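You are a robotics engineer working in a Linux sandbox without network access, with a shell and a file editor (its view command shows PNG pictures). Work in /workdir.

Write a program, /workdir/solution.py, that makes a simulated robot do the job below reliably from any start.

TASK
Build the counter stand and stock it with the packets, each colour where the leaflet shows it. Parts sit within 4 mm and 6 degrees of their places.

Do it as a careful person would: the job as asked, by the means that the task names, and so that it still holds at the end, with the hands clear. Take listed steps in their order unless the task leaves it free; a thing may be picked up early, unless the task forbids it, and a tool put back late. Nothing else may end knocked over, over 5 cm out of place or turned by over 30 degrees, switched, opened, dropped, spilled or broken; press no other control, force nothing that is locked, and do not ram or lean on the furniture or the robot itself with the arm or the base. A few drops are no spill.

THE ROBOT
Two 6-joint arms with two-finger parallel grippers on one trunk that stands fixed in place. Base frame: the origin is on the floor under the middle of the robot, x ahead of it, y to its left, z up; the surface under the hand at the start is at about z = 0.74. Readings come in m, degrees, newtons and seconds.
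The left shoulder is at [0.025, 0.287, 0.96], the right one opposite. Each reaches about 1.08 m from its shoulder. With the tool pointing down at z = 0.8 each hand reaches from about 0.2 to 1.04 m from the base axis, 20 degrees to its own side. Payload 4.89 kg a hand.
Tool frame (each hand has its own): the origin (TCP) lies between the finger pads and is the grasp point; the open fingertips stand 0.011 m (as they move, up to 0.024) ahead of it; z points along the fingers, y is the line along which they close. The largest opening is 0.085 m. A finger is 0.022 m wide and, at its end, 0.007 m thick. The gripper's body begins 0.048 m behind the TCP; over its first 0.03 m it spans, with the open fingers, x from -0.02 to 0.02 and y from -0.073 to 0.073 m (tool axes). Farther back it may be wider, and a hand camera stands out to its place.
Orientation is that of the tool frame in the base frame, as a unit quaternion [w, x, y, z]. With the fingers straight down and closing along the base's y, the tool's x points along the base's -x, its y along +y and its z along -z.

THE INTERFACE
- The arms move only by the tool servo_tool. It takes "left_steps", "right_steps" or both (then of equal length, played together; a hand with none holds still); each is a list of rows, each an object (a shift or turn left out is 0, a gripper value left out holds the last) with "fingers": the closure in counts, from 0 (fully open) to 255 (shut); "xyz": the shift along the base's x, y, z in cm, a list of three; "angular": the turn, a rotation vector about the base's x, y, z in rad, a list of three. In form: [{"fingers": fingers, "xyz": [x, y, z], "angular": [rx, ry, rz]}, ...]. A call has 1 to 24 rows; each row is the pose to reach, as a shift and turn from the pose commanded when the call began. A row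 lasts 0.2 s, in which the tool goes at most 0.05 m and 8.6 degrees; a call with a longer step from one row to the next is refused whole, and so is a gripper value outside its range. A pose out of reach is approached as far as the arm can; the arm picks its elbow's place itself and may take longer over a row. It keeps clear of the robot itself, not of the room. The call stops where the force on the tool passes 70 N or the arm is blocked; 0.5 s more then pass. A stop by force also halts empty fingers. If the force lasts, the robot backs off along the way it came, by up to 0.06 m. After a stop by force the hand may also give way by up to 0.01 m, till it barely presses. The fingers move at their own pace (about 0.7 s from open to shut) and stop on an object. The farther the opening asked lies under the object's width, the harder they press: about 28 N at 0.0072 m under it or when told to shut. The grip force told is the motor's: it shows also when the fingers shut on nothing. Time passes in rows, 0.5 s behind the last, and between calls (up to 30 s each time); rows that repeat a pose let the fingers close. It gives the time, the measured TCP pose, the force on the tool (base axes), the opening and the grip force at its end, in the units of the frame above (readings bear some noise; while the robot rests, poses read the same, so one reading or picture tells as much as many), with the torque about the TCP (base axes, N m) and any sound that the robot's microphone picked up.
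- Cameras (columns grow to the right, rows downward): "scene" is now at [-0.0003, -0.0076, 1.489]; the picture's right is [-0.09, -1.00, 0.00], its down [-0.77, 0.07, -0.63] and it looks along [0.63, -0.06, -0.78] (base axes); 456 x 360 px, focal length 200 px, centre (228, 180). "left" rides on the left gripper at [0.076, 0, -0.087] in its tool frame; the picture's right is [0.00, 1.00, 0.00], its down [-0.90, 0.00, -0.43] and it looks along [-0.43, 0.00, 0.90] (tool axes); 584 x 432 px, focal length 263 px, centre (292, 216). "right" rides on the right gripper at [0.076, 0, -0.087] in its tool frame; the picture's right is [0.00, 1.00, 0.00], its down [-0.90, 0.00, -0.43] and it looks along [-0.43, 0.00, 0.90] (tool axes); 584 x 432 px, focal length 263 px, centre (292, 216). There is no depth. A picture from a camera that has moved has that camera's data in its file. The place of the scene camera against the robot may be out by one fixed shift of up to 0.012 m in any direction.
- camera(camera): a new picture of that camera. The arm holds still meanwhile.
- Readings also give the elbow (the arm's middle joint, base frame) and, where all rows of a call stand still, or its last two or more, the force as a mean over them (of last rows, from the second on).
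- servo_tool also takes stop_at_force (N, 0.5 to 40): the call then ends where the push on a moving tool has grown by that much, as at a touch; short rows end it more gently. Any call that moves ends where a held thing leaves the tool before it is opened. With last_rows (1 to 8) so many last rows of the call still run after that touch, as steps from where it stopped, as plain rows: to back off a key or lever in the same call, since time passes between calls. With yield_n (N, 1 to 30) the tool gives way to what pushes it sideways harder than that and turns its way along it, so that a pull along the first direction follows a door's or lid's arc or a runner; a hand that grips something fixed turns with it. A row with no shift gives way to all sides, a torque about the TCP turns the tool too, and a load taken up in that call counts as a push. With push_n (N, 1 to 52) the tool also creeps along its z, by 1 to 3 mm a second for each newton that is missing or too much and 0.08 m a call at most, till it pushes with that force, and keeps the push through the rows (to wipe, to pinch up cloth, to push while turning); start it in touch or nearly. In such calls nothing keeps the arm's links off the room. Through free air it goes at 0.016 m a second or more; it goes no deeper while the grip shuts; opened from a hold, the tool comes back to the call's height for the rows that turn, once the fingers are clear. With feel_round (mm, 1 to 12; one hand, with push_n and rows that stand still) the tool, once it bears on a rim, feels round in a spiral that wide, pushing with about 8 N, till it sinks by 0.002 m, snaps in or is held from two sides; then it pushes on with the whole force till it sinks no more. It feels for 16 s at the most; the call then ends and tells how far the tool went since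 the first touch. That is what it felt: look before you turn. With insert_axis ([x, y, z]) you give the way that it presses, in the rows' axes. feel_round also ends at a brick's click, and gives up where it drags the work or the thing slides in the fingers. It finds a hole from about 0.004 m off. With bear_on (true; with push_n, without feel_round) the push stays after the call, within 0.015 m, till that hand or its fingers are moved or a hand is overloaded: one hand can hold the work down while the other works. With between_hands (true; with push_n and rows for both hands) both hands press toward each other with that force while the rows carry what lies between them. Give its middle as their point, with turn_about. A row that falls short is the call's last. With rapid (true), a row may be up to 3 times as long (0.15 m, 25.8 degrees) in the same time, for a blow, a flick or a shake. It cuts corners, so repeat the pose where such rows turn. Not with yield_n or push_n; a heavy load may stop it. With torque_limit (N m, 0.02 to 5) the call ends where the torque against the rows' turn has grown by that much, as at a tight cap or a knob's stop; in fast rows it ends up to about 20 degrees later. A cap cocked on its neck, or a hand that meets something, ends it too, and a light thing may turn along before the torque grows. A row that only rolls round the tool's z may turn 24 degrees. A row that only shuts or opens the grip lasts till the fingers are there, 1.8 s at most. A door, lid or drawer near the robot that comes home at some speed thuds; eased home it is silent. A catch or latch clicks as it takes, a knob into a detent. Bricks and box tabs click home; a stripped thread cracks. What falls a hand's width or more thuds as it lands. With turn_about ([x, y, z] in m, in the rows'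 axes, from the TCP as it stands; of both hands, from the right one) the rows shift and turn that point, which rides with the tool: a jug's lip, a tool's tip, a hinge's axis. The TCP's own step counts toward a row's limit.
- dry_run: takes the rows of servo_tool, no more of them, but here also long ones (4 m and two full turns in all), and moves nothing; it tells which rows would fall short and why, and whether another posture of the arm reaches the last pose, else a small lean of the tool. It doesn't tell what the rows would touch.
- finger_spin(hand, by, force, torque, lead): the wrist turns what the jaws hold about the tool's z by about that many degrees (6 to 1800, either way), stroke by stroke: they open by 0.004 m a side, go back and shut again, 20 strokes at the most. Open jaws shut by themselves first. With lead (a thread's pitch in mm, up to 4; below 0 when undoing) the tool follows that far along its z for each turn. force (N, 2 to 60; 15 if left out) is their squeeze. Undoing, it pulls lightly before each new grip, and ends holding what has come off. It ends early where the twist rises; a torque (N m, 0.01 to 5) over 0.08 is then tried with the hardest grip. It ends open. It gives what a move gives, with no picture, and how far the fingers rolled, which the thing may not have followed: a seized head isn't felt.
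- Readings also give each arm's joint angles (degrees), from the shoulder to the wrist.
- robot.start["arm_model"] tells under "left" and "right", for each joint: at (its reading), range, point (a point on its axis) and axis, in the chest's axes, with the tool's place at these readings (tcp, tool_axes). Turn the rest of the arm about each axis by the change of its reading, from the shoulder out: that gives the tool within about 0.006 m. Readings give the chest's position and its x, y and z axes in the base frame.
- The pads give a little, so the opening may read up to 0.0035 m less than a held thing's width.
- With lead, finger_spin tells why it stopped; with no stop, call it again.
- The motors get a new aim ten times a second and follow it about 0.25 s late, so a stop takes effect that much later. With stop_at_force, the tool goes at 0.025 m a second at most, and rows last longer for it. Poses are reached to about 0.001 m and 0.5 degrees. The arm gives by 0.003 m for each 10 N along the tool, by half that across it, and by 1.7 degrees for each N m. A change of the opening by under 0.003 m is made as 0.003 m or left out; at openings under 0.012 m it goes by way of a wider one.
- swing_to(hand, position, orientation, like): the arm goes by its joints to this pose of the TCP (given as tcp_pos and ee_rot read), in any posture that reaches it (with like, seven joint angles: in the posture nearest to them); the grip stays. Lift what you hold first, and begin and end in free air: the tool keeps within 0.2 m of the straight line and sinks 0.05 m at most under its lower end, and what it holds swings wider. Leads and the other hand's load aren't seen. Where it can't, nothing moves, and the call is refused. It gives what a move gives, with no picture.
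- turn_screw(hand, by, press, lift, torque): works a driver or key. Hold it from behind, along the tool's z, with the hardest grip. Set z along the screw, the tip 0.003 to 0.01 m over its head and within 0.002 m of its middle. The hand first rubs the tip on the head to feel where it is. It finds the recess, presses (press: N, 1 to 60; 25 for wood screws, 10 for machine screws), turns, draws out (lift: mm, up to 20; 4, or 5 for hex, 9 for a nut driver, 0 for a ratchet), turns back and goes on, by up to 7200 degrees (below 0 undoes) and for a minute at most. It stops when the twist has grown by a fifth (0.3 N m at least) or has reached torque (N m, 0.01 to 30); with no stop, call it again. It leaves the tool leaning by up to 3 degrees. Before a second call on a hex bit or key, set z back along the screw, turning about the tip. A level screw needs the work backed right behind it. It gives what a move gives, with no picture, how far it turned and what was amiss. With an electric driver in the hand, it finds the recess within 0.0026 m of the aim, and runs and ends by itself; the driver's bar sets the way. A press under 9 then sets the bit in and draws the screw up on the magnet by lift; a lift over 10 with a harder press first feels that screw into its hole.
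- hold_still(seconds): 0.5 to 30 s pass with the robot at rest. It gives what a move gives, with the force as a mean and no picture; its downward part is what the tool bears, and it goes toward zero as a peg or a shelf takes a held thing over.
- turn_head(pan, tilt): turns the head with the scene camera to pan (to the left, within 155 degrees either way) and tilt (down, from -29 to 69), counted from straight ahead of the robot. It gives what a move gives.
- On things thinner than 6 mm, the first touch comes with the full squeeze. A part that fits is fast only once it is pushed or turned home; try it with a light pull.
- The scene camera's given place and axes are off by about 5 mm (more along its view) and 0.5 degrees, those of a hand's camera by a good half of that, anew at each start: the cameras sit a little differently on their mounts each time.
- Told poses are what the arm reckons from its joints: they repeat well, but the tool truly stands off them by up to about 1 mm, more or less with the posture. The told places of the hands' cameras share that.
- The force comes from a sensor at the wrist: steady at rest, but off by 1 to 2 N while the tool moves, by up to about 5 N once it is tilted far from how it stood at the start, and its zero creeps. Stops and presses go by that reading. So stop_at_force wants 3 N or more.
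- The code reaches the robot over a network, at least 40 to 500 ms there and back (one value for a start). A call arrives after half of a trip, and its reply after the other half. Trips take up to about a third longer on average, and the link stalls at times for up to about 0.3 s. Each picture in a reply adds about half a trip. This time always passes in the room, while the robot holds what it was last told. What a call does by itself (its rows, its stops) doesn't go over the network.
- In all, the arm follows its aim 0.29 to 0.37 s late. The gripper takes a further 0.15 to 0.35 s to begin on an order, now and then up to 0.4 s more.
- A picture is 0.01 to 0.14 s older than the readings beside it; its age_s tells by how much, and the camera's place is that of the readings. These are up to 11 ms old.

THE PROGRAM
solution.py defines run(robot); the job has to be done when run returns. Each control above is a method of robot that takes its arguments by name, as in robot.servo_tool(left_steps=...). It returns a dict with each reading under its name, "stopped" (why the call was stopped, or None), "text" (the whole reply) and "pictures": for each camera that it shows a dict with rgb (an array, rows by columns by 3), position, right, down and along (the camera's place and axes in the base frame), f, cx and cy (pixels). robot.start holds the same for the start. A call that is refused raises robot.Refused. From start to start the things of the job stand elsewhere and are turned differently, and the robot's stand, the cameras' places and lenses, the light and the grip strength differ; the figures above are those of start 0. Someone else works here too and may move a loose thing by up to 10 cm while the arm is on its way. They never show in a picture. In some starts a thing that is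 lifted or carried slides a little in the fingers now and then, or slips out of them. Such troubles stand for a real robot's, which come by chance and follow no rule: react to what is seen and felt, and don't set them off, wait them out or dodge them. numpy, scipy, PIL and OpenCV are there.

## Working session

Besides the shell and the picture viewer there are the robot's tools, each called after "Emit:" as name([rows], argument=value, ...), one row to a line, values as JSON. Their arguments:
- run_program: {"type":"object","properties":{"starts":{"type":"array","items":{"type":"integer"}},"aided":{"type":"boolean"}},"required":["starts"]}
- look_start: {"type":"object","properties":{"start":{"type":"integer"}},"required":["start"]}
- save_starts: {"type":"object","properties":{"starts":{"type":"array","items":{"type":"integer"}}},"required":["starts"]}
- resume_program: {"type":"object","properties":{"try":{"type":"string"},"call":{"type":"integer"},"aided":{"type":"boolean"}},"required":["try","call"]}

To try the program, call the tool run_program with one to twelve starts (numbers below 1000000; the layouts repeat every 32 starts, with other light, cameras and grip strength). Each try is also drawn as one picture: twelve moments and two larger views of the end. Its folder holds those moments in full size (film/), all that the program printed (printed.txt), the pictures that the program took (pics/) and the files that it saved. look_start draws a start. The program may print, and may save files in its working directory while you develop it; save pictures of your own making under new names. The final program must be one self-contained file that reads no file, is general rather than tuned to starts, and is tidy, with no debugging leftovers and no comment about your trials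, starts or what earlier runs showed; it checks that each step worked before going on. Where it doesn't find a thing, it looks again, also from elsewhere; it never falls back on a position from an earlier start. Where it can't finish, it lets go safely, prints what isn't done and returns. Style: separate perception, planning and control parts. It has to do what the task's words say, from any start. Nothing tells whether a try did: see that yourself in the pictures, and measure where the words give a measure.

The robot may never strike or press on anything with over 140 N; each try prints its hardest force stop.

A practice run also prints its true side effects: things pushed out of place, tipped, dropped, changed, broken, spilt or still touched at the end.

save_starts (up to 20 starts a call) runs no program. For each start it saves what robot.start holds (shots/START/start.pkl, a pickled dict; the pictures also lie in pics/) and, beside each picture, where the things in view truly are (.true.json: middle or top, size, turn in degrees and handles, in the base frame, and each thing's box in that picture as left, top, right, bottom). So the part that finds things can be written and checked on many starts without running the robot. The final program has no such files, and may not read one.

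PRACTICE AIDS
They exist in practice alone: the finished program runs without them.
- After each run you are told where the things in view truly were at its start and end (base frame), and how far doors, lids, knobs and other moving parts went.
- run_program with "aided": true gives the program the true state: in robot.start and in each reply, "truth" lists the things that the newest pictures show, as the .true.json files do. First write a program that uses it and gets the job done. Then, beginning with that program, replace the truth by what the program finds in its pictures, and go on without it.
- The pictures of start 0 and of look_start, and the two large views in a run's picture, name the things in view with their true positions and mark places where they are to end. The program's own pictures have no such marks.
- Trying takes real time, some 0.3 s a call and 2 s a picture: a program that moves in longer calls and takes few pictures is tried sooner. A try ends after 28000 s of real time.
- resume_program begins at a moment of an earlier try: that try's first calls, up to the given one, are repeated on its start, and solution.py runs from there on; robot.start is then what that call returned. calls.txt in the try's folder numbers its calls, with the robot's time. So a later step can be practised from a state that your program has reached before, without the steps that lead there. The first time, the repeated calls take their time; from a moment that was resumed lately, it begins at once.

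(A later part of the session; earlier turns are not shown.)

```bash
cd /workdir/dev; cat p6_plan.py p7_hand.py
```

```text
# =====================================================================================
# Planning, second part: free space, routes, viewpoints and grips.
# =====================================================================================

class Space:
    """Boxes and spheres to keep clear of."""

    def __init__(self, bodies, tools=None, spheres=()):
        self.bodies, self.tools = list(bodies), tools
        self.spheres = np.reshape(spheres, (-1, 4))
        frames = [inverse(body.pose_with(tools) @ shift(*corners.mean(0)))
                  for body in bodies for corners in body.shape.blocks]
        self.turns = np.array([frame[:3, :3] for frame in frames]).reshape(-1, 3).T
        self.shifts = np.array([frame[:3, 3] for frame in frames])
        self.halves = np.concatenate([np.diff(body.shape.blocks, axis=1)[:, 0] / 2 for body in bodies])

    def clearance(self, spheres):
        """The least gap that the spheres leave; to the other arm, 15 mm of it don't count."""
        local = (spheres[:, :3] @ self.turns).reshape(len(spheres), -1, 3) + self.shifts
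        beyond = np.abs(local) - self.halves
        distances = np.linalg.norm(np.maximum(beyond, 0), axis=2) + np.minimum(beyond.max(2), 0)
        between = cdist(spheres[:, :3], self.spheres[:, :3]) - self.spheres[:, 3] - 0.015
        return float((np.c_[distances, between] - spheres[:, 3:]).min())

    def room_for(self, points):
        return self.clearance(np.c_[points, np.zeros(len(points))])

    def in_sight(self, points, eye):
        """The share of the points that nothing hides from the eye."""
        rays = unit(eye - points)
        offsets = self.spheres[None, :, :3] - points[:, None, :]
        ahead = np.clip((offsets * rays[:, None, :]).sum(2), 0, np.linalg.norm(eye - points, axis=1)[:, None])
        behind_arm = np.linalg.norm(offsets - ahead[..., None] * rays[:, None, :], axis=2) < self.spheres[:, 3]
        return 1 - (behind_arm.any(1) | hidden(points, eye, self.bodies, self.tools)).mean()


@dataclass
class Mover:
    """An arm, with the opening of its gripper and the body that it holds."""
    arm: Arm
    opening: float
    load: Body = None

    def spheres(self, tool):
        spheres = self.arm.spheres(tool, self.opening)
        if self.load is None:
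            return spheres
        skin = apply(tool @ self.load.pose, self.load.shape.skin)
        return np.concatenate([spheres, np.c_[skin, np.zeros(len(skin))]])

    def passes(self, space, poses, margin):
        """Whether the straight ways between the poses are within reach and clear by the margin."""
        def shares(distance, angle):
            count = int(max(distance / 0.02, angle / 8)) + 1
            return np.arange(1, count + 1) / count

        tools = [tool for start, end in zip(poses, poses[1:]) for tool in self.arm.line(start, end, shares)]
        tools = tools[len(tools) // 2::3] + tools
        return self.arm.reaches(tools, 0.006) and all(space.clearance(self.spheres(tool)) > margin for tool in tools)

    def route(self, space, start, goal):
        """Poses that lead to the goal by the lowest clear way, or None."""
        margin = min([0.018] + [space.clearance(self.spheres(tool)) - 0.002 for tool in (start, goal)])
        if self.passes(space, [start, goal], margin):
            return [goal]

        def raised(tool, height, back):
            toward = unit((self.arm.shoulder - tool[:3, 3]) * [1, 1, 0])
            return moved(tool, *(back * toward + max(height - tool[2, 3], 0) * UP))

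        lowest = min(start[2, 3], goal[2, 3])
        options = product(np.arange(lowest + 0.025, 1.17, 0.025), (0, 0.06, 0.14), (0, 0.06, 0.14))
        for height, first, second in sorted(options, key=lambda o: o[0] + o[1] + o[2]):
            poses = [start, raised(start, height, first), raised(goal, height, second), goal]
            if self.arm.reaches(poses[1:], 0.006) and self.passes(space, poses, margin):
                return [pose for before, pose in zip(poses, poses[1:]) if max(gap(before, pose)) > 1e-4]
        return None


def sighting(target, distance, heading, slant):
    """The tool pose whose camera sees the target, clear of the fingers, along a ray slanted off the vertical."""
    tool = turn("z", heading) @ turn("y", 17 - slant) @ DOWN
    ray = (turn("z", heading) @ turn("y", -slant))[:3, :3] @ -UP
    tool[:3, 3] = np.asarray(target) - distance * ray - tool[:3, :3] @ MOUNT[:3, 3]
    return tool


def viewpoints(mover, space, points, distance, heading, slant, period=360):
    """Clear tool poses from which the points are seen, those most like the wished one first."""
    target, options = points.mean(0), []
    for turned, slanted, scale in product(range(-165, 181, 15), (0, -10, 10, -20, 20, -30), (1, 1.25, 0.8)):
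        cost = abs(wrap(turned - heading, period)) + 1.5 * abs(slanted) + 60 * abs(scale - 1) + 0.05 * abs(turned)
        options.append((cost, turned, slant + slanted, distance * scale))
    put_off = []
    for _, turned, slanted, away in sorted(options)[:260]:
        tool = sighting(target, away, turned, slanted)
        if slanted < 70 and mover.arm.reaches(tool) and space.clearance(mover.spheres(tool)) > 0.02:
            if space.in_sight(points, (tool @ MOUNT)[:3, 3]) > 0.7:
                yield tool
            else:
                put_off.append(tool)
    yield from put_off


@dataclass(eq=False)
class Grasp:
    """The tool's pose in a thing's frame, the thing's width there and the opening to come and go with."""
    tool: np.ndarray
    width: float
    opening: float
    cost: float


def pinch(point, heading, tilt, width, opening, cost, beyond=19):
    """A grasp from above, tilted about the closing axis, with the fingertips so far beyond a point (mm)."""
    tool = shift(*np.array(point) * MM) @ turn("z", heading) @ turn("y", -tilt) @ DOWN
    tool = tool @ shift(z=beyond * MM - tip_of(width * MM))
    return Grasp(tool, width * MM, opening * MM, cost + abs(tilt) * (1.0 if tilt > 0 else 1.5))


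def edge_pinch(point, lying, heading, tilt, width, opening, cost):
    """A grasp from above of a thing that lies turned so, with the fingertips' lowest corner at a point (mm)."""
    grasp = pinch((0, 0, 0), heading, tilt, width, opening, cost + 100, beyond=0)
    grasp.tool = shift(*np.array(point) * MM) @ lying.T @ grasp.tool @ shift(x=-0.011 * np.sign(tilt))
    return grasp


SLANTS = (0, 20, -20, -35, -45, -55)
GRASPS = {
    SIDE: [pinch((x, 0, z), heading, tilt, 6, 28, abs(x - 15) + 1.5 * (z - 62))
           for x, z, heading, tilt in product((15, 30), (62, 68, 74), (0, 180), (0, 12, 24, 36, 45, -15, -30))]
    + [edge_pinch((x, -up * (3 - low), z), turn("x", 90 * up), heading + turned, tilt, width, opening, cost + 9 * low)
       for (x, z, turned, width, opening, cost), up, heading, tilt, low in product(
           ((39, 59, 90, 74, 85, 0), (39, 88, 90, 20, 40, 40), (-14, 23, 0, 46, 66, 0), (-63, 28.5, 0, 35, 55, 30),
            (63, 46, 0, 70, 85, 30)), (1, -1), (0, 180), SLANTS, (1.0, 2.2))],
    SHELF: [pinch((0, y, 21.5 + 0.15 * abs(tilt)), heading, tilt, 74, 85, abs(y))
            for y, heading, tilt in product((0, -25, 25), (90, -90), (0, 15, -15))]
    + [pinch((0, y, 26 + 0.18 * abs(tilt)), heading, tilt, 4, 26, 40)
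       for y, heading, tilt in product((-35, 35), (0, 180), (0, 15, 25, -15))],
    POST: [pinch((0, 0, z), heading, tilt, 12, 32, z - 100)
           for z, heading, tilt in product((100, 110), range(0, 360, 30), (0, 15, 30, 42, 54))]
    + [edge_pinch((0, -4.5, z), turn("x", 90), heading, tilt, 12, opening, abs(z - 75) + 36 - opening)
       for z, heading, tilt, opening in product((60, 80, 100), (90, -90), SLANTS, (36, 22))],
    HEADER: [pinch((0, y, 43), heading, tilt, 14, 36, 0.7 * abs(y))
             for y, heading, tilt in product((0, -30, 30, -55, 55), (90, -90), (0, 15, 30, 42, -15, -30, -42))]
    + [edge_pinch((-5.5 * up, y, 30), turn("y", -90 * up), heading, tilt, 60, 80, abs(y))
       for y, up, heading, tilt in product((0, -30, 30), (1, -1), (90, -90), SLANTS)],
}
PACKET_GRASPS = [pinch(apply(turn("z", heading), (x, 0, z + 0.1 * abs(tilt))), heading, tilt, width, width + room,
                       2 * abs(x) + 30 * (width - 58) + 10 * (z - 3.5) + 4 * (12 - room), beyond=0)
                 for (heading, width), tilt, x, z, room in product(((0, 58), (180, 58), (90, 60), (-90, 60)),
                                                                   (0, 12, 25, -12), (0, 9, -9), (3.5, 5.5), (12, 6))]
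GRASPS |= dict.fromkeys(PACKETS, PACKET_GRASPS)


def touches(body):
    """Grasps in which the shut fingertips only touch the top of the body."""
    top = apply(inverse(body.pose), (*body.centre[:2], apply(body.pose, body.shape.skin)[:, 2].max()))
    return [edge_pinch(top / MM, moved(body.pose, *-body.pose[:3, 3]), heading, tilt, 0, 0, 0)
            for heading, tilt in product(range(0, 360, 45), (0, 15, -15, 30))]


def slides(body, space):
    """Poses to which the body can be drawn along without running into anything, the nearest first."""
    skin = apply(body.lying, body.shape.skin)
    skin = skin[skin[:, 2] > np.percentile(skin[:, 2], 25)]
    least = min(space.room_for(skin), 0.002) - 0.001
    steps = [distance * turn("z", heading)[:3, 0] for distance in (0.02, 0.04, 0.07) for heading in range(0, 360, 45)]
    return [moved(body.lying, *step) for step in steps
            if all(space.room_for(skin + step * k / 8) > least for k in range(1, 9))]


@dataclass
class Move:
    """How one arm takes a body and in which of the offered poses it leaves it."""
    arm: Arm
    body: Body
    grasp: Grasp
    seat: np.ndarray


def way_out(tools):
    """The shift by which open fingers rise by a unit along their pads."""
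    closing = tools[..., :3, 1]
    return (UP - closing * closing[..., 2:]) / np.maximum(1 - closing[..., 2:] ** 2, 0.1)


def backed_off(tools, rise):
    result = np.array(tools)
    result[..., :3, 3] += rise * way_out(tools)
    return result


def headroom(skin, tool, opening):
    """How far the open fingers must rise to stand clear above these points."""
    spheres = gripper_spheres(opening)
    lowest = (apply(tool, spheres[:, :3])[:, 2] - spheres[:, 3]).min()
    return max(skin[:, 2].max() + 0.02 - lowest, 0.02)


def moves(arms, body, grasps, seats, space, margin, failed):
    """The ways of bringing the body to one of the seats that are within reach and clear by the margin, best first.

    The space holds everything but the body itself. Ways like those that have failed with it are put off.
    """
    poses = np.array([body.lying, *seats])
    tools = poses[:, None] @ np.array([grasp.tool for grasp in grasps]).reshape(-1, 4, 4)
    awkward = np.array([arm.strain(tools) + 0.2 * arm.strain(backed_off(tools, 0.06)) for arm in arms])
    awkward[:, (tools[..., 2, 2] > -0.3) | (np.abs(tools[..., 2, 1]) > 0.7)] = np.inf
    turned = np.arccos(np.clip(((tools[:1] * tools[1:])[..., :3, :3].sum((2, 3)) - 1) / 2, -1, 1))
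    costs = awkward[:, :1] + awkward[:, 1:] + 0.1 * np.degrees(turned) + [grasp.cost for grasp in grasps]
    for move in (move for move in failed if move.body is body):
        costs[arms.index(move.arm)] += [25 + 45 * (gap(move.grasp.tool, grasp.tool)[1] < 10) for grasp in grasps]

    @cache
    def room(a, p, g):
        arm, tool, grasp = arms[a], tools[p, g], grasps[g]
        rise = headroom(apply(poses[p], body.shape.skin), tool, grasp.opening)
        stages = [(0, grasp.width)] + [(share * rise, grasp.opening) for share in (0, 0.3, 0.6, 1)]
        if not arm.reaches(backed_off(tool, rise)):
            return -np.inf
        return min(space.clearance(arm.spheres(backed_off(tool, height), opening)) for height, opening in stages)

    for a, s, g in np.argwhere(np.isfinite(costs))[np.argsort(costs[np.isfinite(costs)], kind="stable")]:
        if room(a, 0, g) > margin and room(a, s + 1, g) > margin:
            yield Move(arms[a], body, grasps[g], seats[s])


# =====================================================================================
# Control, first part: the hands.
# =====================================================================================

class Setback(Exception):
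    """A step did not work out."""


class OutOfReach(Setback):
    """An arm did not get to where it was sent."""


def counts_for(opening):
    return int(np.clip(round(255 * (1 - opening / 0.085)), 0, 255))


class Hand:
    """One arm with its gripper and camera."""

    def __init__(self, robot, name, readings):
        self.robot, self.name, self.readings = robot, name, readings
        self.side = 1 if name == "left" else -1
        self.arm = Arm(readings["arm_model"][name], readings["chest position"])
        self.camera = Camera(name)
        self.aim = self.pose
        self.load, self.least_width = None, None

    @property
    def pose(self):
        w, x, y, z = self.readings[self.name + "_ee_rot"]
        pose = shift(*self.readings[self.name + "_tcp_pos"])
        pose[:3, :3] = Rotation.from_quat([x, y, z, w]).as_matrix()
        return pose

    @property
    def opening(self):
        return self.readings[self.name + "_width"]

    def play(self, poses, fingers=None, **options):
        """Runs one row for each pose; tells why the call stopped, or None."""
        rows = []
        for pose in poses:
            spin = Rotation.from_matrix(pose[:3, :3] @ self.aim[:3, :3].T).as_rotvec()
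            rows.append({"xyz": (100 * (pose[:3, 3] - self.aim[:3, 3])).tolist(), "angular": spin.tolist()})
            if fingers is not None:
                rows[-1]["fingers"] = fingers
        try:
            reply = self.robot.servo_tool(**{self.name + "_steps": rows}, **options)
        except self.robot.Refused as refusal:
            raise Setback(f"the {self.name} hand refused a move: {refusal}") from refusal
        self.readings.update(reply)
        distance, angle = gap(self.pose, poses[-1])
        short = "out of reach" in reply["text"] or distance > 0.02 or angle > 5
        self.aim = self.pose if reply["stopped"] or short or "push_n" in options else poses[-1]
        if self.load is not None and self.opening < self.least_width:
            body = self.give_up()
            body.lost = True
            raise Setback(f"the {body.shape.name} slipped out of the {self.name} hand")
        if short and not reply["stopped"] and distance > 0.003:
            raise OutOfReach(f"the {self.name} hand fell short by {distance / MM:.0f} mm")
        return reply["stopped"]

    def take_up(self, body, least_width):
        """Counts the body as held for as long as the fingers stay that far apart."""
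        body.pose, body.holder = inverse(self.aim) @ body.pose, self.name
        self.load, self.least_width = body, least_width

    def give_up(self):
        body, self.load = self.load, None
        body.free({self.name: self.pose})
        return body

    def way(self, targets, pace):
        """Row poses through the targets, easing out of and into each."""
        def shares(distance, angle):
            count = max(1, int(np.ceil(1.25 * max(distance / pace, angle / 8.0))))
            steps = np.arange(1, count + 1) / count
            return steps - 0.22 * np.sin(2 * np.pi * steps) / (2 * np.pi)

        starts = [self.aim] + list(targets[:-1])
        return [pose for start, end in zip(starts, targets) for pose in self.arm.line(start, end, shares)]

    def go(self, *targets, pace=0.045, fingers=None):
        """Moves through free air, and makes sure that the hand arrives."""
        poses = self.way(targets, pace) + [targets[-1]]
        for part in np.array_split(np.array(poses), int(np.ceil(len(poses) / 22))):
            stopped = self.play(part, fingers)
            if stopped:
                raise Setback(f"the {self.name} hand {stopped}")
        distance, angle = gap(self.pose, targets[-1])
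        if distance > 0.004 or angle > 2:
            self.aim = self.pose
            raise OutOfReach(f"the {self.name} hand fell short by {distance / MM:.0f} mm")
        self.aim = self.aim @ twist(0.4 * untwist(inverse(self.aim) @ self.pose))

    def feel_down(self, goal, heights, force, way=UP):
        """Lowers the tool through these heights over the goal; tells whether it met that force."""
        poses = np.array([moved(goal, *height * way) for height in heights])
        return any(self.play(part, stop_at_force=force) for part in np.array_split(poses, (len(poses) + 23) // 24))

    def set_opening(self, opening):
        self.play([self.aim], counts_for(opening))
```

```bash
cd /workdir/dev; cat p8_crew.py p9_a_survey.py
```

```text
# =====================================================================================
# Control, second part: both hands among the things on the table.
# =====================================================================================

OPEN = 0.085


class Scene:
    """What is known of the things on the table."""

    def __init__(self):
        self.corner = self.base = self.leaflet = self.packet_tray = None
        self.fixtures, self.loose, self.mounted = [], [], {}

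    @property
    def area(self):
        return np.array([self.corner + 0.03, self.corner + TABLE_SIZE - 0.03])

    def things(self, *but):
        return [body for body in (self.base, *self.mounted.values(), *self.loose)
                if body is not None and not body.lost and body not in but]

    def bodies(self, *but):
        return self.things(*but) + self.fixtures

    def stand(self):
        """The base and what is mounted on it, with how far each may be from where it was last seen."""
        play = {SIDE: sigmas(0.3, 0.3, 0.2, 0.7, 0.1, 0.2), SHELF: sigmas(0.4, 0.4, 0.3, 0.1, 0.2, 0.2),
                POST: sigmas(0.3, 0.3, 0.3, 0.7, 0.7), HEADER: sigmas(1, 1, 0.3, 0.1, 0.7, 0.4)}
        return {self.base: sigmas(2, 2, 1, 0.15, 0.15, 0.5)} | {
            body: play.get(body.shape, sigmas(0.5, 0.5, 0.5)) for body in self.mounted.values()}

    def mount(self, place, body, pose):
        self.loose.remove(body)
        self.mounted[place], body.parent, body.pose = body, self.base, pose

    def unmount(self, place):
        body = self.mounted.pop(place)
        body.free()
        self.loose.append(body)
        return body

    def target(self, place, seat):
        """Where on the base the part is to sit, given how the parts that carry it truly stand."""
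        if not place.supports:
            return seat
        pins = [np.array([place.pose[0, 3], support.pose[1, 3], place.pose[2, 3] + place.depth])
                for support in place.supports]
        poses = [self.mounted[support].pose for support in place.supports]
        right, left = (apply(pose @ inverse(support.seat_like(pose)), pin)
                       for support, pose, pin in zip(place.supports, poses, pins))
        offset = (right + left - sum(pins)) / 2
        return moved(seat, *offset[:2]) @ turn("z", np.degrees(np.arctan2(right[0] - left[0], left[1] - right[1])))

    def sits(self, place):
        """Whether the last fit showed the thing in its place."""
        body = self.mounted[place]
        return place.holds(body.pose) and body.matched > 0.5

    def astray(self, place):
        """Whether the last fit showed that the thing is no longer in its place."""
        body = self.mounted[place]
        return body.seen > 60 and (body.matched < 0.25 or body.matched > 0.6 and not place.holds(body.pose))

    def settle(self, body):
        """Sets a body that lies about level on the table or in a tray exactly so; lifts any other out of its support."""
        up, middle, skin = body.pose[2, :3], body.shape.middle, body.shape.skin
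        level = body.pose @ shift(*middle) @ twist(np.r_[0, 0, 0, np.cross(np.round(up), up)]) @ shift(*-middle)
        trays = [tray for tray in self.fixtures if tray.shape in (PARTS_TRAY, PACKET_TRAY)]
        in_tray = any((np.abs(apply(inverse(tray.pose), body.centre)) < tray.shape.bounds[1])[:2].all() for tray in trays)
        rise = (TRAY_FLOOR if in_tray else TABLE) - apply(level, skin)[:, 2].min()
        if np.abs(up).max() > np.cos(np.radians(3)) and abs(rise) < 0.004:
            body.pose = moved(level, z=rise)
        else:
            space, poses = Space(self.bodies(body)), [moved(body.pose, z=z * MM) for z in range(5)]
            body.pose = next((pose for pose in poses if space.room_for(apply(pose, skin)) > -MM / 2), body.pose)

    def resting_places(self, body):
        """Poses in which the body could rest on free table top, the nearest to the base's front first."""
        others = Space([other for other in self.bodies(body) if other.shape is not ROOM], {})
        radius = np.linalg.norm(body.shape.bounds[1] - body.shape.middle) + 0.03
        spots = lattice(self.corner + (radius, 0.25), self.corner + TABLE_SIZE - 0.2, 0.03)
        front = apply(self.base.pose, (-0.25, 0, 0))[:2]
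        taken = []
        for spot in sorted(spots, key=lambda spot: np.linalg.norm(spot - front)):
            apart = all(np.linalg.norm(spot - other) > 0.15 for other in taken)
            if len(taken) < 3 and apart and others.clearance(np.array([[*spot, TABLE + 0.005, radius]])) > 0:
                taken.append(spot)
                for rest, yaw in product(RESTS[body.shape], range(0, 360, 45)):
                    yield upright(*spot, TABLE, yaw) @ rest


class Crew:
    """Moves the hands without touching anything, and looks with them."""

    def __init__(self, robot, scene):
        self.robot, self.scene = robot, scene
        readings = dict(robot.start)
        self.hands = [Hand(robot, name, readings) for name in ("left", "right")]

    def other(self, hand):
        return self.hands[hand is self.hands[0]]

    def hand_of(self, arm):
        return next(hand for hand in self.hands if hand.arm is arm)

    def nearest(self, point):
        """The empty hand whose shoulder is nearest to the point."""
        return min((hand for hand in self.hands if hand.load is None),
                   key=lambda hand: np.linalg.norm(hand.arm.shoulder - point))

    @property
    def tools(self):
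        return {hand.name: hand.pose for hand in self.hands}

    def space(self, hand, coming=()):
        """What the hand has to keep clear of: things, and the other arm as it is and in its coming poses."""
        other = self.other(hand)
        arm = [other.arm.spheres(pose, other.opening) for pose in (other.pose, *coming)]
        return Space(self.scene.bodies(hand.load), self.tools, arm)

    def try_travel(self, hand, goal, opening=None):
        """Brings the hand to the goal, with this opening if one is given; tells whether it could."""
        mover, space = Mover(hand.arm, hand.opening if opening is None else opening, hand.load), self.space(hand)
        route = space.clearance(mover.spheres(goal)) > 0.002 and mover.route(space, hand.aim, goal)
        if not route:
            return False
        try:
            hand.go(*route, fingers=None if opening is None else counts_for(opening))
        except OutOfReach:
            return False
        return True

    def travel(self, hand, goal, opening=None):
        """Brings the hand to the goal, sending the other one aside if it is in the way."""
        if self.try_travel(hand, goal, opening):
            return
        self.park(self.other(hand))
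        if not self.try_travel(hand, goal, opening):
            self.park(hand)
            if not self.try_travel(hand, goal, opening):
                raise Setback(f"no clear way for the {hand.name} hand")

    def park(self, hand):
        y = 0.56 if hand.side > 0 else max(-0.52, self.scene.corner[1] + 0.24)
        for x, z in ((0.44, 1.04), (0.5, 1.1)):
            if self.try_travel(hand, shift(x, y, z) @ DOWN):
                return

    def withdraw(self, hand):
        """Lifts the hand until it and its load are clear of things."""
        mover, space = Mover(hand.arm, hand.opening, hand.load), Space(self.scene.bodies(hand.load), self.tools)
        tools = [tool for tool in (moved(hand.pose, z=z) for z in np.arange(0.02, 0.13, 0.01))
                 if hand.arm.reaches(tool, 0.004)]
        if tools:
            hand.go(next((tool for tool in tools if space.clearance(mover.spheres(tool)) > 0.012), tools[-1]),
                    pace=0.012)

    def look(self, hand):
        other = self.other(hand)
        picture = self.robot.camera(camera=hand.name)["pictures"][hand.name]
        return View(hand.camera, picture, self.tools, hand.opening, other.arm.spheres(other.pose, other.opening))

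    def face(self, hand, points, distance, heading, slant, period=360, coming=()):
        """Brings the empty hand's camera to see the points about as wished; tells whether it could."""
        space = self.space(hand, coming)
        options = viewpoints(Mover(hand.arm, OPEN), space, points, distance, heading, slant, period)
        return any(self.try_travel(hand, tool, OPEN) for tool in islice(options, 5))

    def inspect(self, points, distance, wishes, hand=None):
        """Pictures of the points, one for each wished heading and slant, with the other hand aside."""
        hand = hand or self.nearest(points.mean(0))
        other = self.other(hand)
        if np.linalg.norm((other.pose[:3, 3] - points.mean(0))[:2]) < distance + 0.2:
            self.park(other)
        return [self.look(hand) for heading, slant in wishes if self.face(hand, points, distance, heading, slant)]


# =====================================================================================
# The job, first part: getting to know the table, and looking for things again.
# =====================================================================================

LOOKOUTS = [(1, 0.37, 1.02), (-1, 0.48, 0.52), (-1, 0.35, 0.33), (-1, 0.2, 0.34), (1, 0.48, 0.82)]
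MORE_LOOKOUTS = [(1, 0.22, 0.9), (1, 0.25, 0.66), (1, 0.5, 1.08), (-1, 0.5, 0.3), (-1, 0.3, 0.6)]


class Survey:
    """Finds the table and the things on it, learns how the hands' cameras sit, and reads the leaflet."""

    def __init__(self, crew):
        self.crew, self.scene = crew, crew.scene
        self.views, self.spare = [], list(MORE_LOOKOUTS)

    def carry_out(self):
        scene = self.scene
        scene.corner = self.table_corner()
        room = [Body(ROOM, shift(*scene.corner, TABLE)), Body(TRUNK, shift())]
        scene.fixtures = room + [Body(UNKNOWN, room[0].pose)]
        self.views = self.look_out(LOOKOUTS)
        scene.base, = self.find(BASE, 1, TABLE)
        self.calibrate()
        for shape, count in ((SHELF, 2), (SIDE, 2), (HEADER, 1), (POST, 2)):
            scene.loose += sorted(self.find(shape, count, TRAY_FLOOR), key=lambda body: body.pose[1, 3])
        for _ in range(2):
            self.furnish(room)
            fit({body: sigmas(2, 2, 0.3, 0.05, 0.05, 1.5) for body in scene.loose}, self.views, scene.bodies())
        self.furnish(room)
        for shape in PACKETS:
            found = self.find(shape, 3, TRAY_FLOOR)
            scene.loose += found + [Body(shape, scene.packet_tray.pose, lost=True) for _ in range(3 - len(found))]

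    def furnish(self, room):
        """Stands the parts upright, and sets their holders, their trays and the leaflet around them."""
        scene = self.scene
        for body in scene.loose:
            yaw = np.degrees(np.arctan2(body.pose[1, 0], body.pose[0, 0]))
            body.pose = upright(*body.centre[:2], TRAY_FLOOR, wrap(yaw, body.shape.period or 360))
        side, header = (moved(next(body.pose for body in scene.loose if body.shape is shape), z=TABLE - TRAY_FLOOR)
                        for shape in (SIDE, HEADER))
        scene.packet_tray = Body(PACKET_TRAY, header @ shift(-0.13))
        scene.leaflet = Body(LEAFLET, shift(*header[:3, 3]) @ shift(0.035, -0.04) @ turn("y", 26))
        scene.fixtures = room + [scene.packet_tray, scene.leaflet, Body(PARTS_TRAY, side @ shift(0.058, -0.082))]
        scene.fixtures += [Body(HOLDERS[body.shape], body.pose) for body in scene.loose if body.shape in HOLDERS]

    def table_corner(self):
        robot, camera = self.crew.robot, Camera("scene")
        corner = find_table(View(camera, robot.start["pictures"]["scene"]))
        for tilt in (55, 45):
            if corner is None:
                robot.turn_head(pan=0, tilt=tilt)
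                corner = find_table(View(camera, robot.camera(camera="scene")["pictures"]["scene"]))
        if corner is None:
            raise Setback("the table was not found")
        return corner

    def look_out(self, lookouts):
        """Pictures from high above the table, each by the hand of a side at a place from the table's corner."""
        views, corner = [], self.scene.corner
        for side, x, y in lookouts:
            hand = self.crew.hands[side < 0]
            if hand.load is None:
                self.crew.travel(hand, shift(min(corner[0] + x, 0.72), corner[1] + y, 1.07) @ DOWN, OPEN)
                views.append(self.crew.look(hand))
        return views

    def find(self, shape, count, floor):
        """That many bodies that stand on the floor, with more pictures if need be. Packets may be left for later."""
        scene = self.scene
        while True:
            if shape in PACKETS:
                covers = [body for body in scene.things() if body.shape not in PACKETS] + [scene.leaflet]
                found = find_packets(shape, self.views, [floor], scene.area, covers=covers)[:count]
            else:
                guesses = upright_guesses(shape, self.views, floor, scene.area, 4 + 3 * count)
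                found = find_parts(shape, guesses, sigmas(5, 5, 2, 1, 1, 4), self.views, count, scene.things())
            if len(found) == count or shape in PACKETS and not self.spare:
                return found
            if not self.spare:
                raise Setback(f"a {shape.name} was not found")
            self.views += self.look_out([self.spare.pop(0)])

    def calibrate(self):
        """Fits the cameras' errors to pictures of the base, which stands level on the table."""
        base = self.scene.base
        base.pose = upright(*base.pose[:2, 3], TABLE, yaw_of(base.pose))
        for hand in self.crew.hands:
            wishes = [(hand.side * heading, slant) for heading, slant in ((45, 10), (-35, 45), (-110, 20))]
            self.views += self.crew.inspect(base.centre[None], 0.32, wishes, hand)
        fit({base: sigmas(5, 5, 0.7, 0.1, 0.1, 1)}, self.views, reaches=(8, 6, 5, 4, 3, 3, 2),
            cameras=[hand.camera for hand in self.crew.hands])
        if base.matched < 0.6:
            raise Setback("the pictures of the base don't agree")

    def read_leaflet(self):
        """The places of the packets."""
        leaflet = self.scene.leaflet
        panel = apply(leaflet.pose @ LEAFLET_FACE, lattice(np.array([0.12, 0.03, 0.004]), [0.19, 0.1, 0.004], 0.04))
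        for distance, *wish in ((0.28, -15, 40), (0.24, -35, 45), (0.34, 0, 50), (0.28, -30, 25)):
            for view in self.crew.inspect(panel, distance, [wish]):
                rows = read_panel(view, leaflet)
                if rows is not None:
                    return pockets(rows)
        raise Setback("the leaflet could not be read")

    def seek(self, body):
        """Finds a lost body again: around its last place, then all over the table."""
        spot = np.r_[np.clip(body.centre[:2], *self.scene.area), TABLE + 0.04]
        views = self.crew.inspect(spot[None], 0.34, [(70, 35), (0, 35), (-70, 35), (0, 0)])
        area = np.clip(around(spot, 0.27), *self.scene.area)
        for lookouts in ((), LOOKOUTS + MORE_LOOKOUTS):
            views += self.look_out(lookouts)
            found = views and self.identify(body.shape, views, self.scene.area if lookouts else area)
            if found:
                body.pose, body.lost = found[0].pose, False
                self.scene.settle(body)
                return
        raise Setback(f"the {body.shape.name} was not found")

    def identify(self, shape, views, area):
        """The bodies of the shape, other than the known ones, that the views show in the area."""
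        scene, known = self.scene, self.scene.things()
        if shape in PACKETS:
            covers = [body for body in known if body.shape.tint is CRIMSON] + [scene.leaflet]
            return find_packets(shape, views, TABLE + np.arange(0.002, 0.12, 0.006), area, known, covers)
        if shape is BASE:
            guesses = upright_guesses(shape, views, TABLE, area, 6)
            return find_parts(shape, guesses, sigmas(5, 5, 1, 0.2, 0.2, 4), views, 1, (), scene.fixtures)
        covers = [body for body in known if body.shape.tint is shape.tint] + [scene.leaflet]
        guesses = tumbled_guesses(shape, views, area, covers, 10)
        return find_parts(shape, guesses, sigmas(5, 5, 5, 4, 4, 4), views, 1, known, scene.fixtures)

    def check_stand(self):
        """Looks the stand over from both sides, and fits all of it to what shows."""
        middle = apply(self.scene.base.pose, [[0.01, 0, 0.07]])
        views = [view for hand in self.crew.hands if hand.load is None
                 for view in self.crew.inspect(middle, 0.3, [(-50 * hand.side, 45), (0, 15)], hand)]
        loosened = {body: 3 * play for body, play in self.scene.stand().items()}
        fit(loosened, views, self.scene.bodies(), sway=ROUGH / 3)
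```

```bash
cd /workdir/dev; cat p9_b_handle.py
```

```text
# =====================================================================================
# The job, second part: building the stand.
# =====================================================================================

TRIES_IN_A_ROW, MOST_TRIES = 3, 9
TWO_HANDED = sigmas(1.2, 1.2, 1.2, 0.2, 0.2, 0.2)
FEELING = sorted((0.9 * MM * np.array(spot) for spot in product(range(-2, 3), repeat=2) if np.hypot(*spot) < 2.5),
                 key=np.linalg.norm)


def broad_side(skin):
    """The heading, within a half turn, of a look at the broad side of these points."""
    x, y = np.linalg.svd(skin[:, :2] - skin[:, :2].mean(0), full_matrices=False)[2][1]
    return wrap(np.degrees(np.arctan2(y, x)), 180)


class Builder:
    """Takes a part, lines it up by sight, seats it and checks it; after a setback it tries again."""

    margins, standoff = (0.002, 0.0), 0.02

    def __init__(self, crew, survey):
        self.crew, self.scene, self.survey = crew, crew.scene, survey
        self.places, self.tries, self.failed = (), Counter(), []
        self.hand, self.body, self.move = crew.hands[0], None, None
        self.origin = self.bound_for = self.seat = None

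    @property
    def vacant(self):
        return [place for place in self.places if place not in self.scene.mounted]

    def work_through(self, places):
        """Fills the places and ends with empty hands; tells whether all of them are filled."""
        self.places = places
        while self.vacant and self.tries[place := self.next_place()] < MOST_TRIES:
            try:
                self.fill(place)
            except Setback as setback:
                print(f"{place.name}: {setback}")
                self.tries[place] += 1
                self.recover(start_over=self.tries[place] % TRIES_IN_A_ROW == 0)
        self.unload()
        return not self.vacant

    def next_place(self):
        return self.vacant[0]

    def fill(self, place):
        if self.scene.base.lost:
            self.survey.seek(self.scene.base)
        if self.bound_for is not place:
            self.unload()
        if self.hand.load is None:
            self.fetch(place)
        if self.hand.load is not None:
            self.line_up(lambda: self.scene.base.pose @ self.scene.target(place, self.seat), place.depth)
            self.set_in(self.scene.base.pose @ self.scene.target(place, self.seat), place.depth)
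            self.leave(place)

    def recover(self, start_over):
        """Gets the hands clear; after a fall, finds the thing and sees what it has done to the stand."""
        if start_over:
            self.bound_for = None
        if self.move is not None and not self.move.body.lost:
            self.failed.append(self.move)
        try:
            self.crew.park(self.crew.other(self.hand))
            self.crew.withdraw(self.hand)
            if self.body in self.scene.loose and self.body.lost:
                self.survey.seek(self.body)
                self.review()
        except Setback as setback:
            print(f"While recovering: {setback}")

    def review(self):
        """Checks the stand, and counts what has left its place as loose again."""
        self.survey.check_stand()
        for place in [place for place in self.scene.mounted if self.scene.astray(place)]:
            body = self.scene.unmount(place)
            body.lost = body.matched < 0.6

    # Choosing and planning -------------------------------------------------------------

    def fetch(self, place):
        """Takes a loose thing in a grip that can bring it to the place, unless it proves to be in a place already."""
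        self.move = None
        body = self.body = self.choose(place)
        if body.lost:
            self.survey.seek(body)
        for _ in range(4):
            self.examine(body)
            if self.adopt(body):
                return
            move = self.plan(body, place)
            if move is not None:
                self.take(move)
                self.bound_for, self.seat = place, inverse(self.scene.base.pose) @ move.seat
                return
            self.relay(body, place)
        raise Setback(f"no grip brings the {body.shape.name} to its place")

    def choose(self, place):
        """The thing that has been in hand, or else one that can be brought straight to the place."""
        bodies = [body for body in self.scene.loose if body.shape is place.shape]
        known = [body for body in bodies if not body.lost]
        if self.body in known and self.tries[place] < TRIES_IN_A_ROW:
            return self.body
        known.sort(key=lambda body: sum(move.body is body for move in self.failed))
        return next((body for body in known if self.plan(body, place) is not None), (known or bodies)[0])

    def adopt(self, body):
        """Counts the body as mounted if it sits in a vacant place; tells whether it does."""
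        pose = inverse(self.scene.base.pose) @ body.pose
        for place in self.vacant:
            if place.shape is body.shape and place.holds(pose):
                self.scene.mount(place, body, pose)
                return True
        return False

    def seats(self, place):
        return place.seats()

    def ways(self, body, grasps, seats):
        arms, space = [hand.arm for hand in self.crew.hands], Space(self.scene.bodies(body))
        for margin in self.margins:
            yield from moves(arms, body, grasps, seats, space, margin, self.failed)

    def plan(self, body, place):
        seats = [self.scene.base.pose @ seat for seat in self.seats(place)]
        return next(self.ways(body, GRASPS[body.shape], seats), None)

    def stopover(self, body, place, grasps, seats):
        """A move to one of these poses; if there is one, to a pose from which a grip leads on to the place."""
        start, tried = body.pose, {}
        for move in list(islice(self.ways(body, grasps, seats), 1500)):
            if id(move.seat) not in tried:
                tried[id(move.seat)], body.pose = move, move.seat
                onward = self.plan(body, place)
                body.pose = start
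                if onward is not None:
                    return move
        return next(iter(tried.values()), None)

    def relay(self, body, place):
        """Sets the body down on free table top or, if the fingers can't get round it, draws it along."""
        if move := self.stopover(body, place, GRASPS[body.shape], list(self.scene.resting_places(body))):
            self.take(move)
            self.set_down(move.seat)
        elif move := self.stopover(body, place, touches(body), self.slides(body, place)):
            self.drag(move)
        else:
            raise Setback(f"the fingers can't get at the {body.shape.name}")
        self.move, self.failed = None, []

    def slides(self, body, place):
        return slides(body, Space(self.scene.bodies(body)))

    # Taking things ---------------------------------------------------------------------

    def examine(self, body):
        """Measures from close by how the body lies."""
        skin, others = apply(body.pose, body.shape.skin), self.scene.bodies(body)
        heading, apart = (broad_side(skin), 20) if body.shape.tint is CRIMSON else (0, 40)
        views = self.crew.inspect(skin[::len(skin) // 20], 0.26, [(heading + apart, 38), (heading - apart, 38)])
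        fit_widely(body, sigmas(4, 4, 3, 1.5, 1.5, 1.5), views, others)
        if body.matched < 0.5:
            self.lose(body)
        if lean_of(body.pose) > 20:
            body.pose = right_way_round(body, sigmas(4, 4, 4, 1, 1, 1), views, others).pose
        if body.shape is POST and lean_of(body.pose) > 20:
            body.pose = body.pose @ turn("z", np.degrees(np.arctan2(-body.pose[2, 0], body.pose[2, 1])))
        self.scene.settle(body)
        fit({body: play_at_rest(body)}, views, others)

    @staticmethod
    def lose(body):
        body.lost = True
        raise Setback(f"the {body.shape.name} is not where it was")

    def approach(self, move):
        """Brings the fingers over the body; tells the tool's pose at it, and how far above that the tool is."""
        self.move, self.hand, self.bound_for = move, self.crew.hand_of(move.arm), None
        body, grasp = move.body, move.grasp
        rise = headroom(apply(body.pose, body.shape.skin), body.pose @ grasp.tool, grasp.opening)
        self.crew.travel(self.hand, backed_off(body.pose @ grasp.tool, rise), grasp.opening)
        self.confirm(body, self.crew.look(self.hand))
        self.hand.go(backed_off(body.pose @ grasp.tool, rise))
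        return body.pose @ grasp.tool, rise

    def confirm(self, body, view):
        """Makes sure, from right above it, that the body is still there."""
        fit({body: play_at_rest(body)}, [view], self.scene.bodies())
        if body.seen > 20 and body.matched < 0.35:
            self.lose(body)

    def take(self, move):
        tool, rise = self.approach(move)
        hand, body, grasp = self.hand, move.body, move.grasp
        if hand.feel_down(tool, [*np.linspace(rise, 0, int(rise / 0.005) + 2)[1:], 0], 5, way_out(tool)):
            if hand.pose[2, 3] - tool[2, 3] > 0.002:
                hand.go(backed_off(tool, rise), pace=0.012)
                raise Setback(f"the fingers met something at the {body.shape.name}")
            hand.go(backed_off(hand.pose, tip_of(grasp.width) - tip_of(grasp.opening) + 0.0005))
        least_width = self.squeeze()
        if not least_width < hand.opening < grasp.width + 0.004:
            hand.set_opening(grasp.opening)
            hand.go(backed_off(tool, rise), pace=0.012)
            raise Setback(f"the fingers missed the {body.shape.name}")
        self.origin = body.pose
        hand.take_up(body, least_width)
        hand.go(moved(hand.aim, z=0.04), pace=0.012)

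    def squeeze(self):
        """Closes the fingers; tells the least opening that they can have with the thing between them."""
        self.hand.set_opening(0)
        return self.move.grasp.width - 0.003

    def drag(self, move):
        """Draws the body along under the shut fingertips, pressing lightly."""
        tool, rise = self.approach(move)
        hand, body = self.hand, move.body
        hand.go(moved(tool, z=0.005), pace=0.008)
        if hand.feel_down(tool, np.arange(4.5, -6, -0.5) * MM, 3):
            hand.play(hand.way([moved(hand.aim, *(move.seat - body.pose)[:3, 3])], 0.005), push_n=4)
            body.pose = move.seat
        hand.go(moved(hand.aim, z=rise), pace=0.012)

    # Placing things --------------------------------------------------------------------

    def tool_for(self, pose):
        """The tool's pose when what it holds has this pose."""
        return pose @ inverse(self.hand.load.pose)

    def line_up(self, target, depth):
        """Brings the held thing right over the pose that target() tells, with the other hand watching."""
        hand, other, base = self.hand, self.crew.other(self.hand), self.scene.base
        body, hover = hand.load, depth + 0.009
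        self.measure([hand])
        goal = self.tool_for(target())
        self.crew.travel(hand, moved(goal, z=hover + max(self.standoff, 0.011)))
        hand.go(moved(goal, z=hover + self.standoff), pace=0.01)
        watching = self.crew.face(other, *self.watch(apply(moved(target(), z=hover), body.shape.skin)),
                                  coming=[goal, moved(goal, z=0.09)])
        for _ in range(5):
            self.measure([hand, other] if watching else [hand])
            if base.seen > 200 and base.matched < 0.4:
                self.lose(base)
            over = moved(self.tool_for(target()), z=hover)
            distance, angle = gap(hand.pose @ body.pose, over @ body.pose)
            hand.go(over, pace=0.005)
            if distance < 0.002 and angle < 1:
                return

    def watch(self, skin):
        """What the other hand is to see, and from where: facing the held part's broad side."""
        closing = np.degrees(np.arctan2(self.hand.pose[1, 1], self.hand.pose[0, 1]))
        heading = closing if self.hand.load.shape is POST else broad_side(skin)
        return skin[skin[:, 2] <= np.median(skin[:, 2])][::3], 0.27, heading, 55, 180

    def measure(self, hands):
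        """Fits the held thing, and the stand, to what these hands see. The pads keep it to their plane."""
        body, views = self.hand.load, [self.crew.look(hand) for hand in hands]
        body.pose = twist(untwist(body.pose @ self.move.grasp.tool) * (1, 0, 1, 0, 1, 0)) @ inverse(self.move.grasp.tool)
        options = dict(reaches=(9, 7, 5, 3, 2, 2), sway=TWO_HANDED, anchor=views[0])
        fit_widely(body, play_in_grip(body), views, self.scene.bodies(), **options)
        fit({body: play_in_grip(body)} | self.scene.stand(), views, self.scene.bodies(), **options)

    def lower(self, pose, depth):
        """Lowers the held thing toward this pose, feeling about for the way in if it lands on a rim."""
        hand, goal = self.hand, self.tool_for(pose)
        for dx, dy in FEELING:
            spot = moved(goal, dx, dy)
            if dx or dy:
                hand.play([moved(hand.aim, z=0.003), moved(spot, z=hand.aim[2, 3] - goal[2, 3] + 0.003)])
            heights = [*np.arange(hand.aim[2, 3] - goal[2, 3], depth + 0.003, -0.0025),
                       *(depth + np.arange(2, -4, -1) * MM), *np.arange(depth - 0.005, -0.003, -0.002)]
            hand.feel_down(spot, heights, 4)
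            if hand.pose[2, 3] - goal[2, 3] < depth - 0.003:
                return spot
        raise Setback("it missed its seat")

    def set_in(self, pose, depth):
        """Lowers the part into its seat and presses it home."""
        hand, goal = self.hand, self.lower(pose, depth)
        hand.feel_down(goal, np.arange(hand.pose[2, 3] - goal[2, 3], -0.01, -0.0015), 18)
        if hand.pose[2, 3] - goal[2, 3] > depth / 2:
            raise Setback("it did not go home")
        hand.play([hand.pose] * 2)

    def let_go(self):
        """Opens the fingers and lifts them clear."""
        hand, body, opening = self.hand, self.hand.give_up(), self.move.grasp.opening
        rise = headroom(apply(body.pose, body.shape.skin), hand.aim, opening)
        hand.set_opening(opening)
        hand.go(backed_off(hand.aim, rise), pace=0.02)

    def leave(self, place):
        """Lets go, and makes sure that the thing sits in its place."""
        body, pose = self.hand.load, self.scene.target(place, self.seat)
        self.let_go()
        self.scene.mount(place, body, moved(pose, z=place.pose[2, 3] - pose[2, 3]))
        views = [self.crew.look(hand) for hand in (self.hand, self.crew.other(self.hand))]
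        fit(self.scene.stand() | {body: play_in_seat(body)}, views, self.scene.bodies(),
            sway=TWO_HANDED, anchor=views[0])
        if not self.scene.sits(place):
            self.survey.check_stand()
        if not self.scene.sits(place):
            self.scene.unmount(place).lost = body.matched < 0.6
            raise Setback("it does not sit right")

    def set_down(self, rest):
        """Lays the held thing down in this pose."""
        body = self.hand.load
        self.line_up(lambda: rest, 0.022)
        self.lower(rest, 0.008)
        self.let_go()
        body.pose = rest

    def unload(self):
        """Lays what the hand holds back where it came from, or else on whatever is under it."""
        hand, body = self.hand, self.hand.load
        if body is not None:
            with suppress(Setback):
                self.set_down(self.origin)
        if hand.load is not None:
            with suppress(Setback):
                hand.feel_down(hand.aim, -np.arange(0.003, 0.4, 0.003), 4)
            if hand.load is not None:
                self.let_go()
            body.lost = True


# =====================================================================================
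# The job, third part: stocking the stand.
# =====================================================================================

class Stocker(Builder):
    """Takes a packet lightly by two edges of its film, and lets it into its pocket from the walls' height."""

    margins, standoff = (0.0015,), 0.0

    def __init__(self, crew, survey):
        super().__init__(crew, survey)
        self.close_ups = []

    def next_place(self):
        """Puts a pocket that gives trouble off until the others are filled."""
        return min(self.vacant, key=lambda place: self.tries[place] // TRIES_IN_A_ROW)

    def choose(self, place):
        """A packet that lies over the pocket has to be the one, or else has to leave first."""
        for body in self.scene.loose:
            if not body.lost and np.abs(self.way_home(body, place)).max() < 0.04:
                if body.shape is not place.shape:
                    raise Setback(f"a {body.shape.name} is in the way")
                return body
        return super().choose(place)

    def way_home(self, body, place):
        return (self.scene.base.pose @ place.pose - body.pose)[:3, 3]

    def seats(self, place):
        return [moved(seat, z=place.depth - 0.001) for seat in place.seats()]

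    def slides(self, body, place):
        """A packet that hangs on the wall of its pocket is drawn into it."""
        way = self.way_home(body, place)
        return [moved(body.pose, *way[:2])] if np.abs(way).max() < 0.04 else super().slides(body, place)

    def examine(self, body):
        """Finds the packet's middle, its height and its turn from close by."""
        views = self.close_ups = self.crew.inspect(body.centre[None], 0.18, [(0, 35), (0, 0)])
        floors = body.pose[2, 3] + np.arange(-0.006, 0.007, 0.003)
        others = [other for other in self.scene.things(body) if other.shape in PACKETS]
        found = views and find_packets(body.shape, views, floors, around(body.centre, 0.02), others)
        if not found:
            self.lose(body)
        yaw, body.pose = yaw_of(body.pose), found[0].pose
        fit_widely(body, sigmas(2, 2, 2), views, (), reaches=(5, 4, 3, 2))
        body.pose = body.pose @ turn("z", yaw + wrap(film_yaw(body, views) - yaw, 90))
        self.scene.settle(body)

    def confirm(self, body, view):
        start = body.pose
        fit({body: sigmas(3, 3, 0.1)}, [view])
        if body.seen > 20 and body.matched < 0.45 or gap(start, body.pose)[0] > 0.007:
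            self.lose(body)
        body.pose = body.pose @ turn("z", wrap(film_yaw(body, self.close_ups + [view]) - yaw_of(body.pose), 90))

    def squeeze(self):
        self.hand.set_opening(0.052)
        return 0.054

    def tool_for(self, pose):
        """Allows for a slide across the fingers only: their tips have to stay above the pocket's walls."""
        held = inverse(self.move.grasp.tool)
        slide = (inverse(held) @ self.hand.load.pose)[:3, 3] * (1, 1, 0)
        return pose @ inverse(held @ shift(*slide))

    def line_up(self, target, depth):
        super().line_up(target, 0.01)

    def watch(self, skin):
        return skin[::8], 0.3, 55 * self.hand.side, 45, 360

    def set_in(self, pose, depth):
        hand, goal = self.hand, self.tool_for(pose)
        hand.feel_down(goal, [*np.arange(hand.pose[2, 3] - goal[2, 3], 0, -0.0025)[1:], 0, 0], 3.5)
        if hand.pose[2, 3] - goal[2, 3] > 0.005:
            raise Setback("it met something above its pocket")


# =====================================================================================
# The job as a whole.
# =====================================================================================

def run(robot):
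    scene = Scene()
    crew = Crew(robot, scene)
    survey = Survey(crew)
    builder, stocker = Builder(crew, survey), Stocker(crew, survey)
    stock = None
    try:
        survey.carry_out()
        for _ in range(3):
            if not builder.work_through(ASSEMBLY):
                break
            stock = stock or survey.read_leaflet()
            stocker.work_through(stock)
            stocker.review()
            if len(scene.mounted) == len(ASSEMBLY) + len(stock):
                break
        for hand in crew.hands:
            crew.park(hand)
    except Setback as setback:
        print(f"Stopped: {setback}.")
    undone = [place.name for place in (*ASSEMBLY, *(stock or ())) if place not in scene.mounted]
    undone += [] if stock else ["packets"]
    print("Not done: " + ", ".join(undone) if undone else "The stand is built and stocked.")
```

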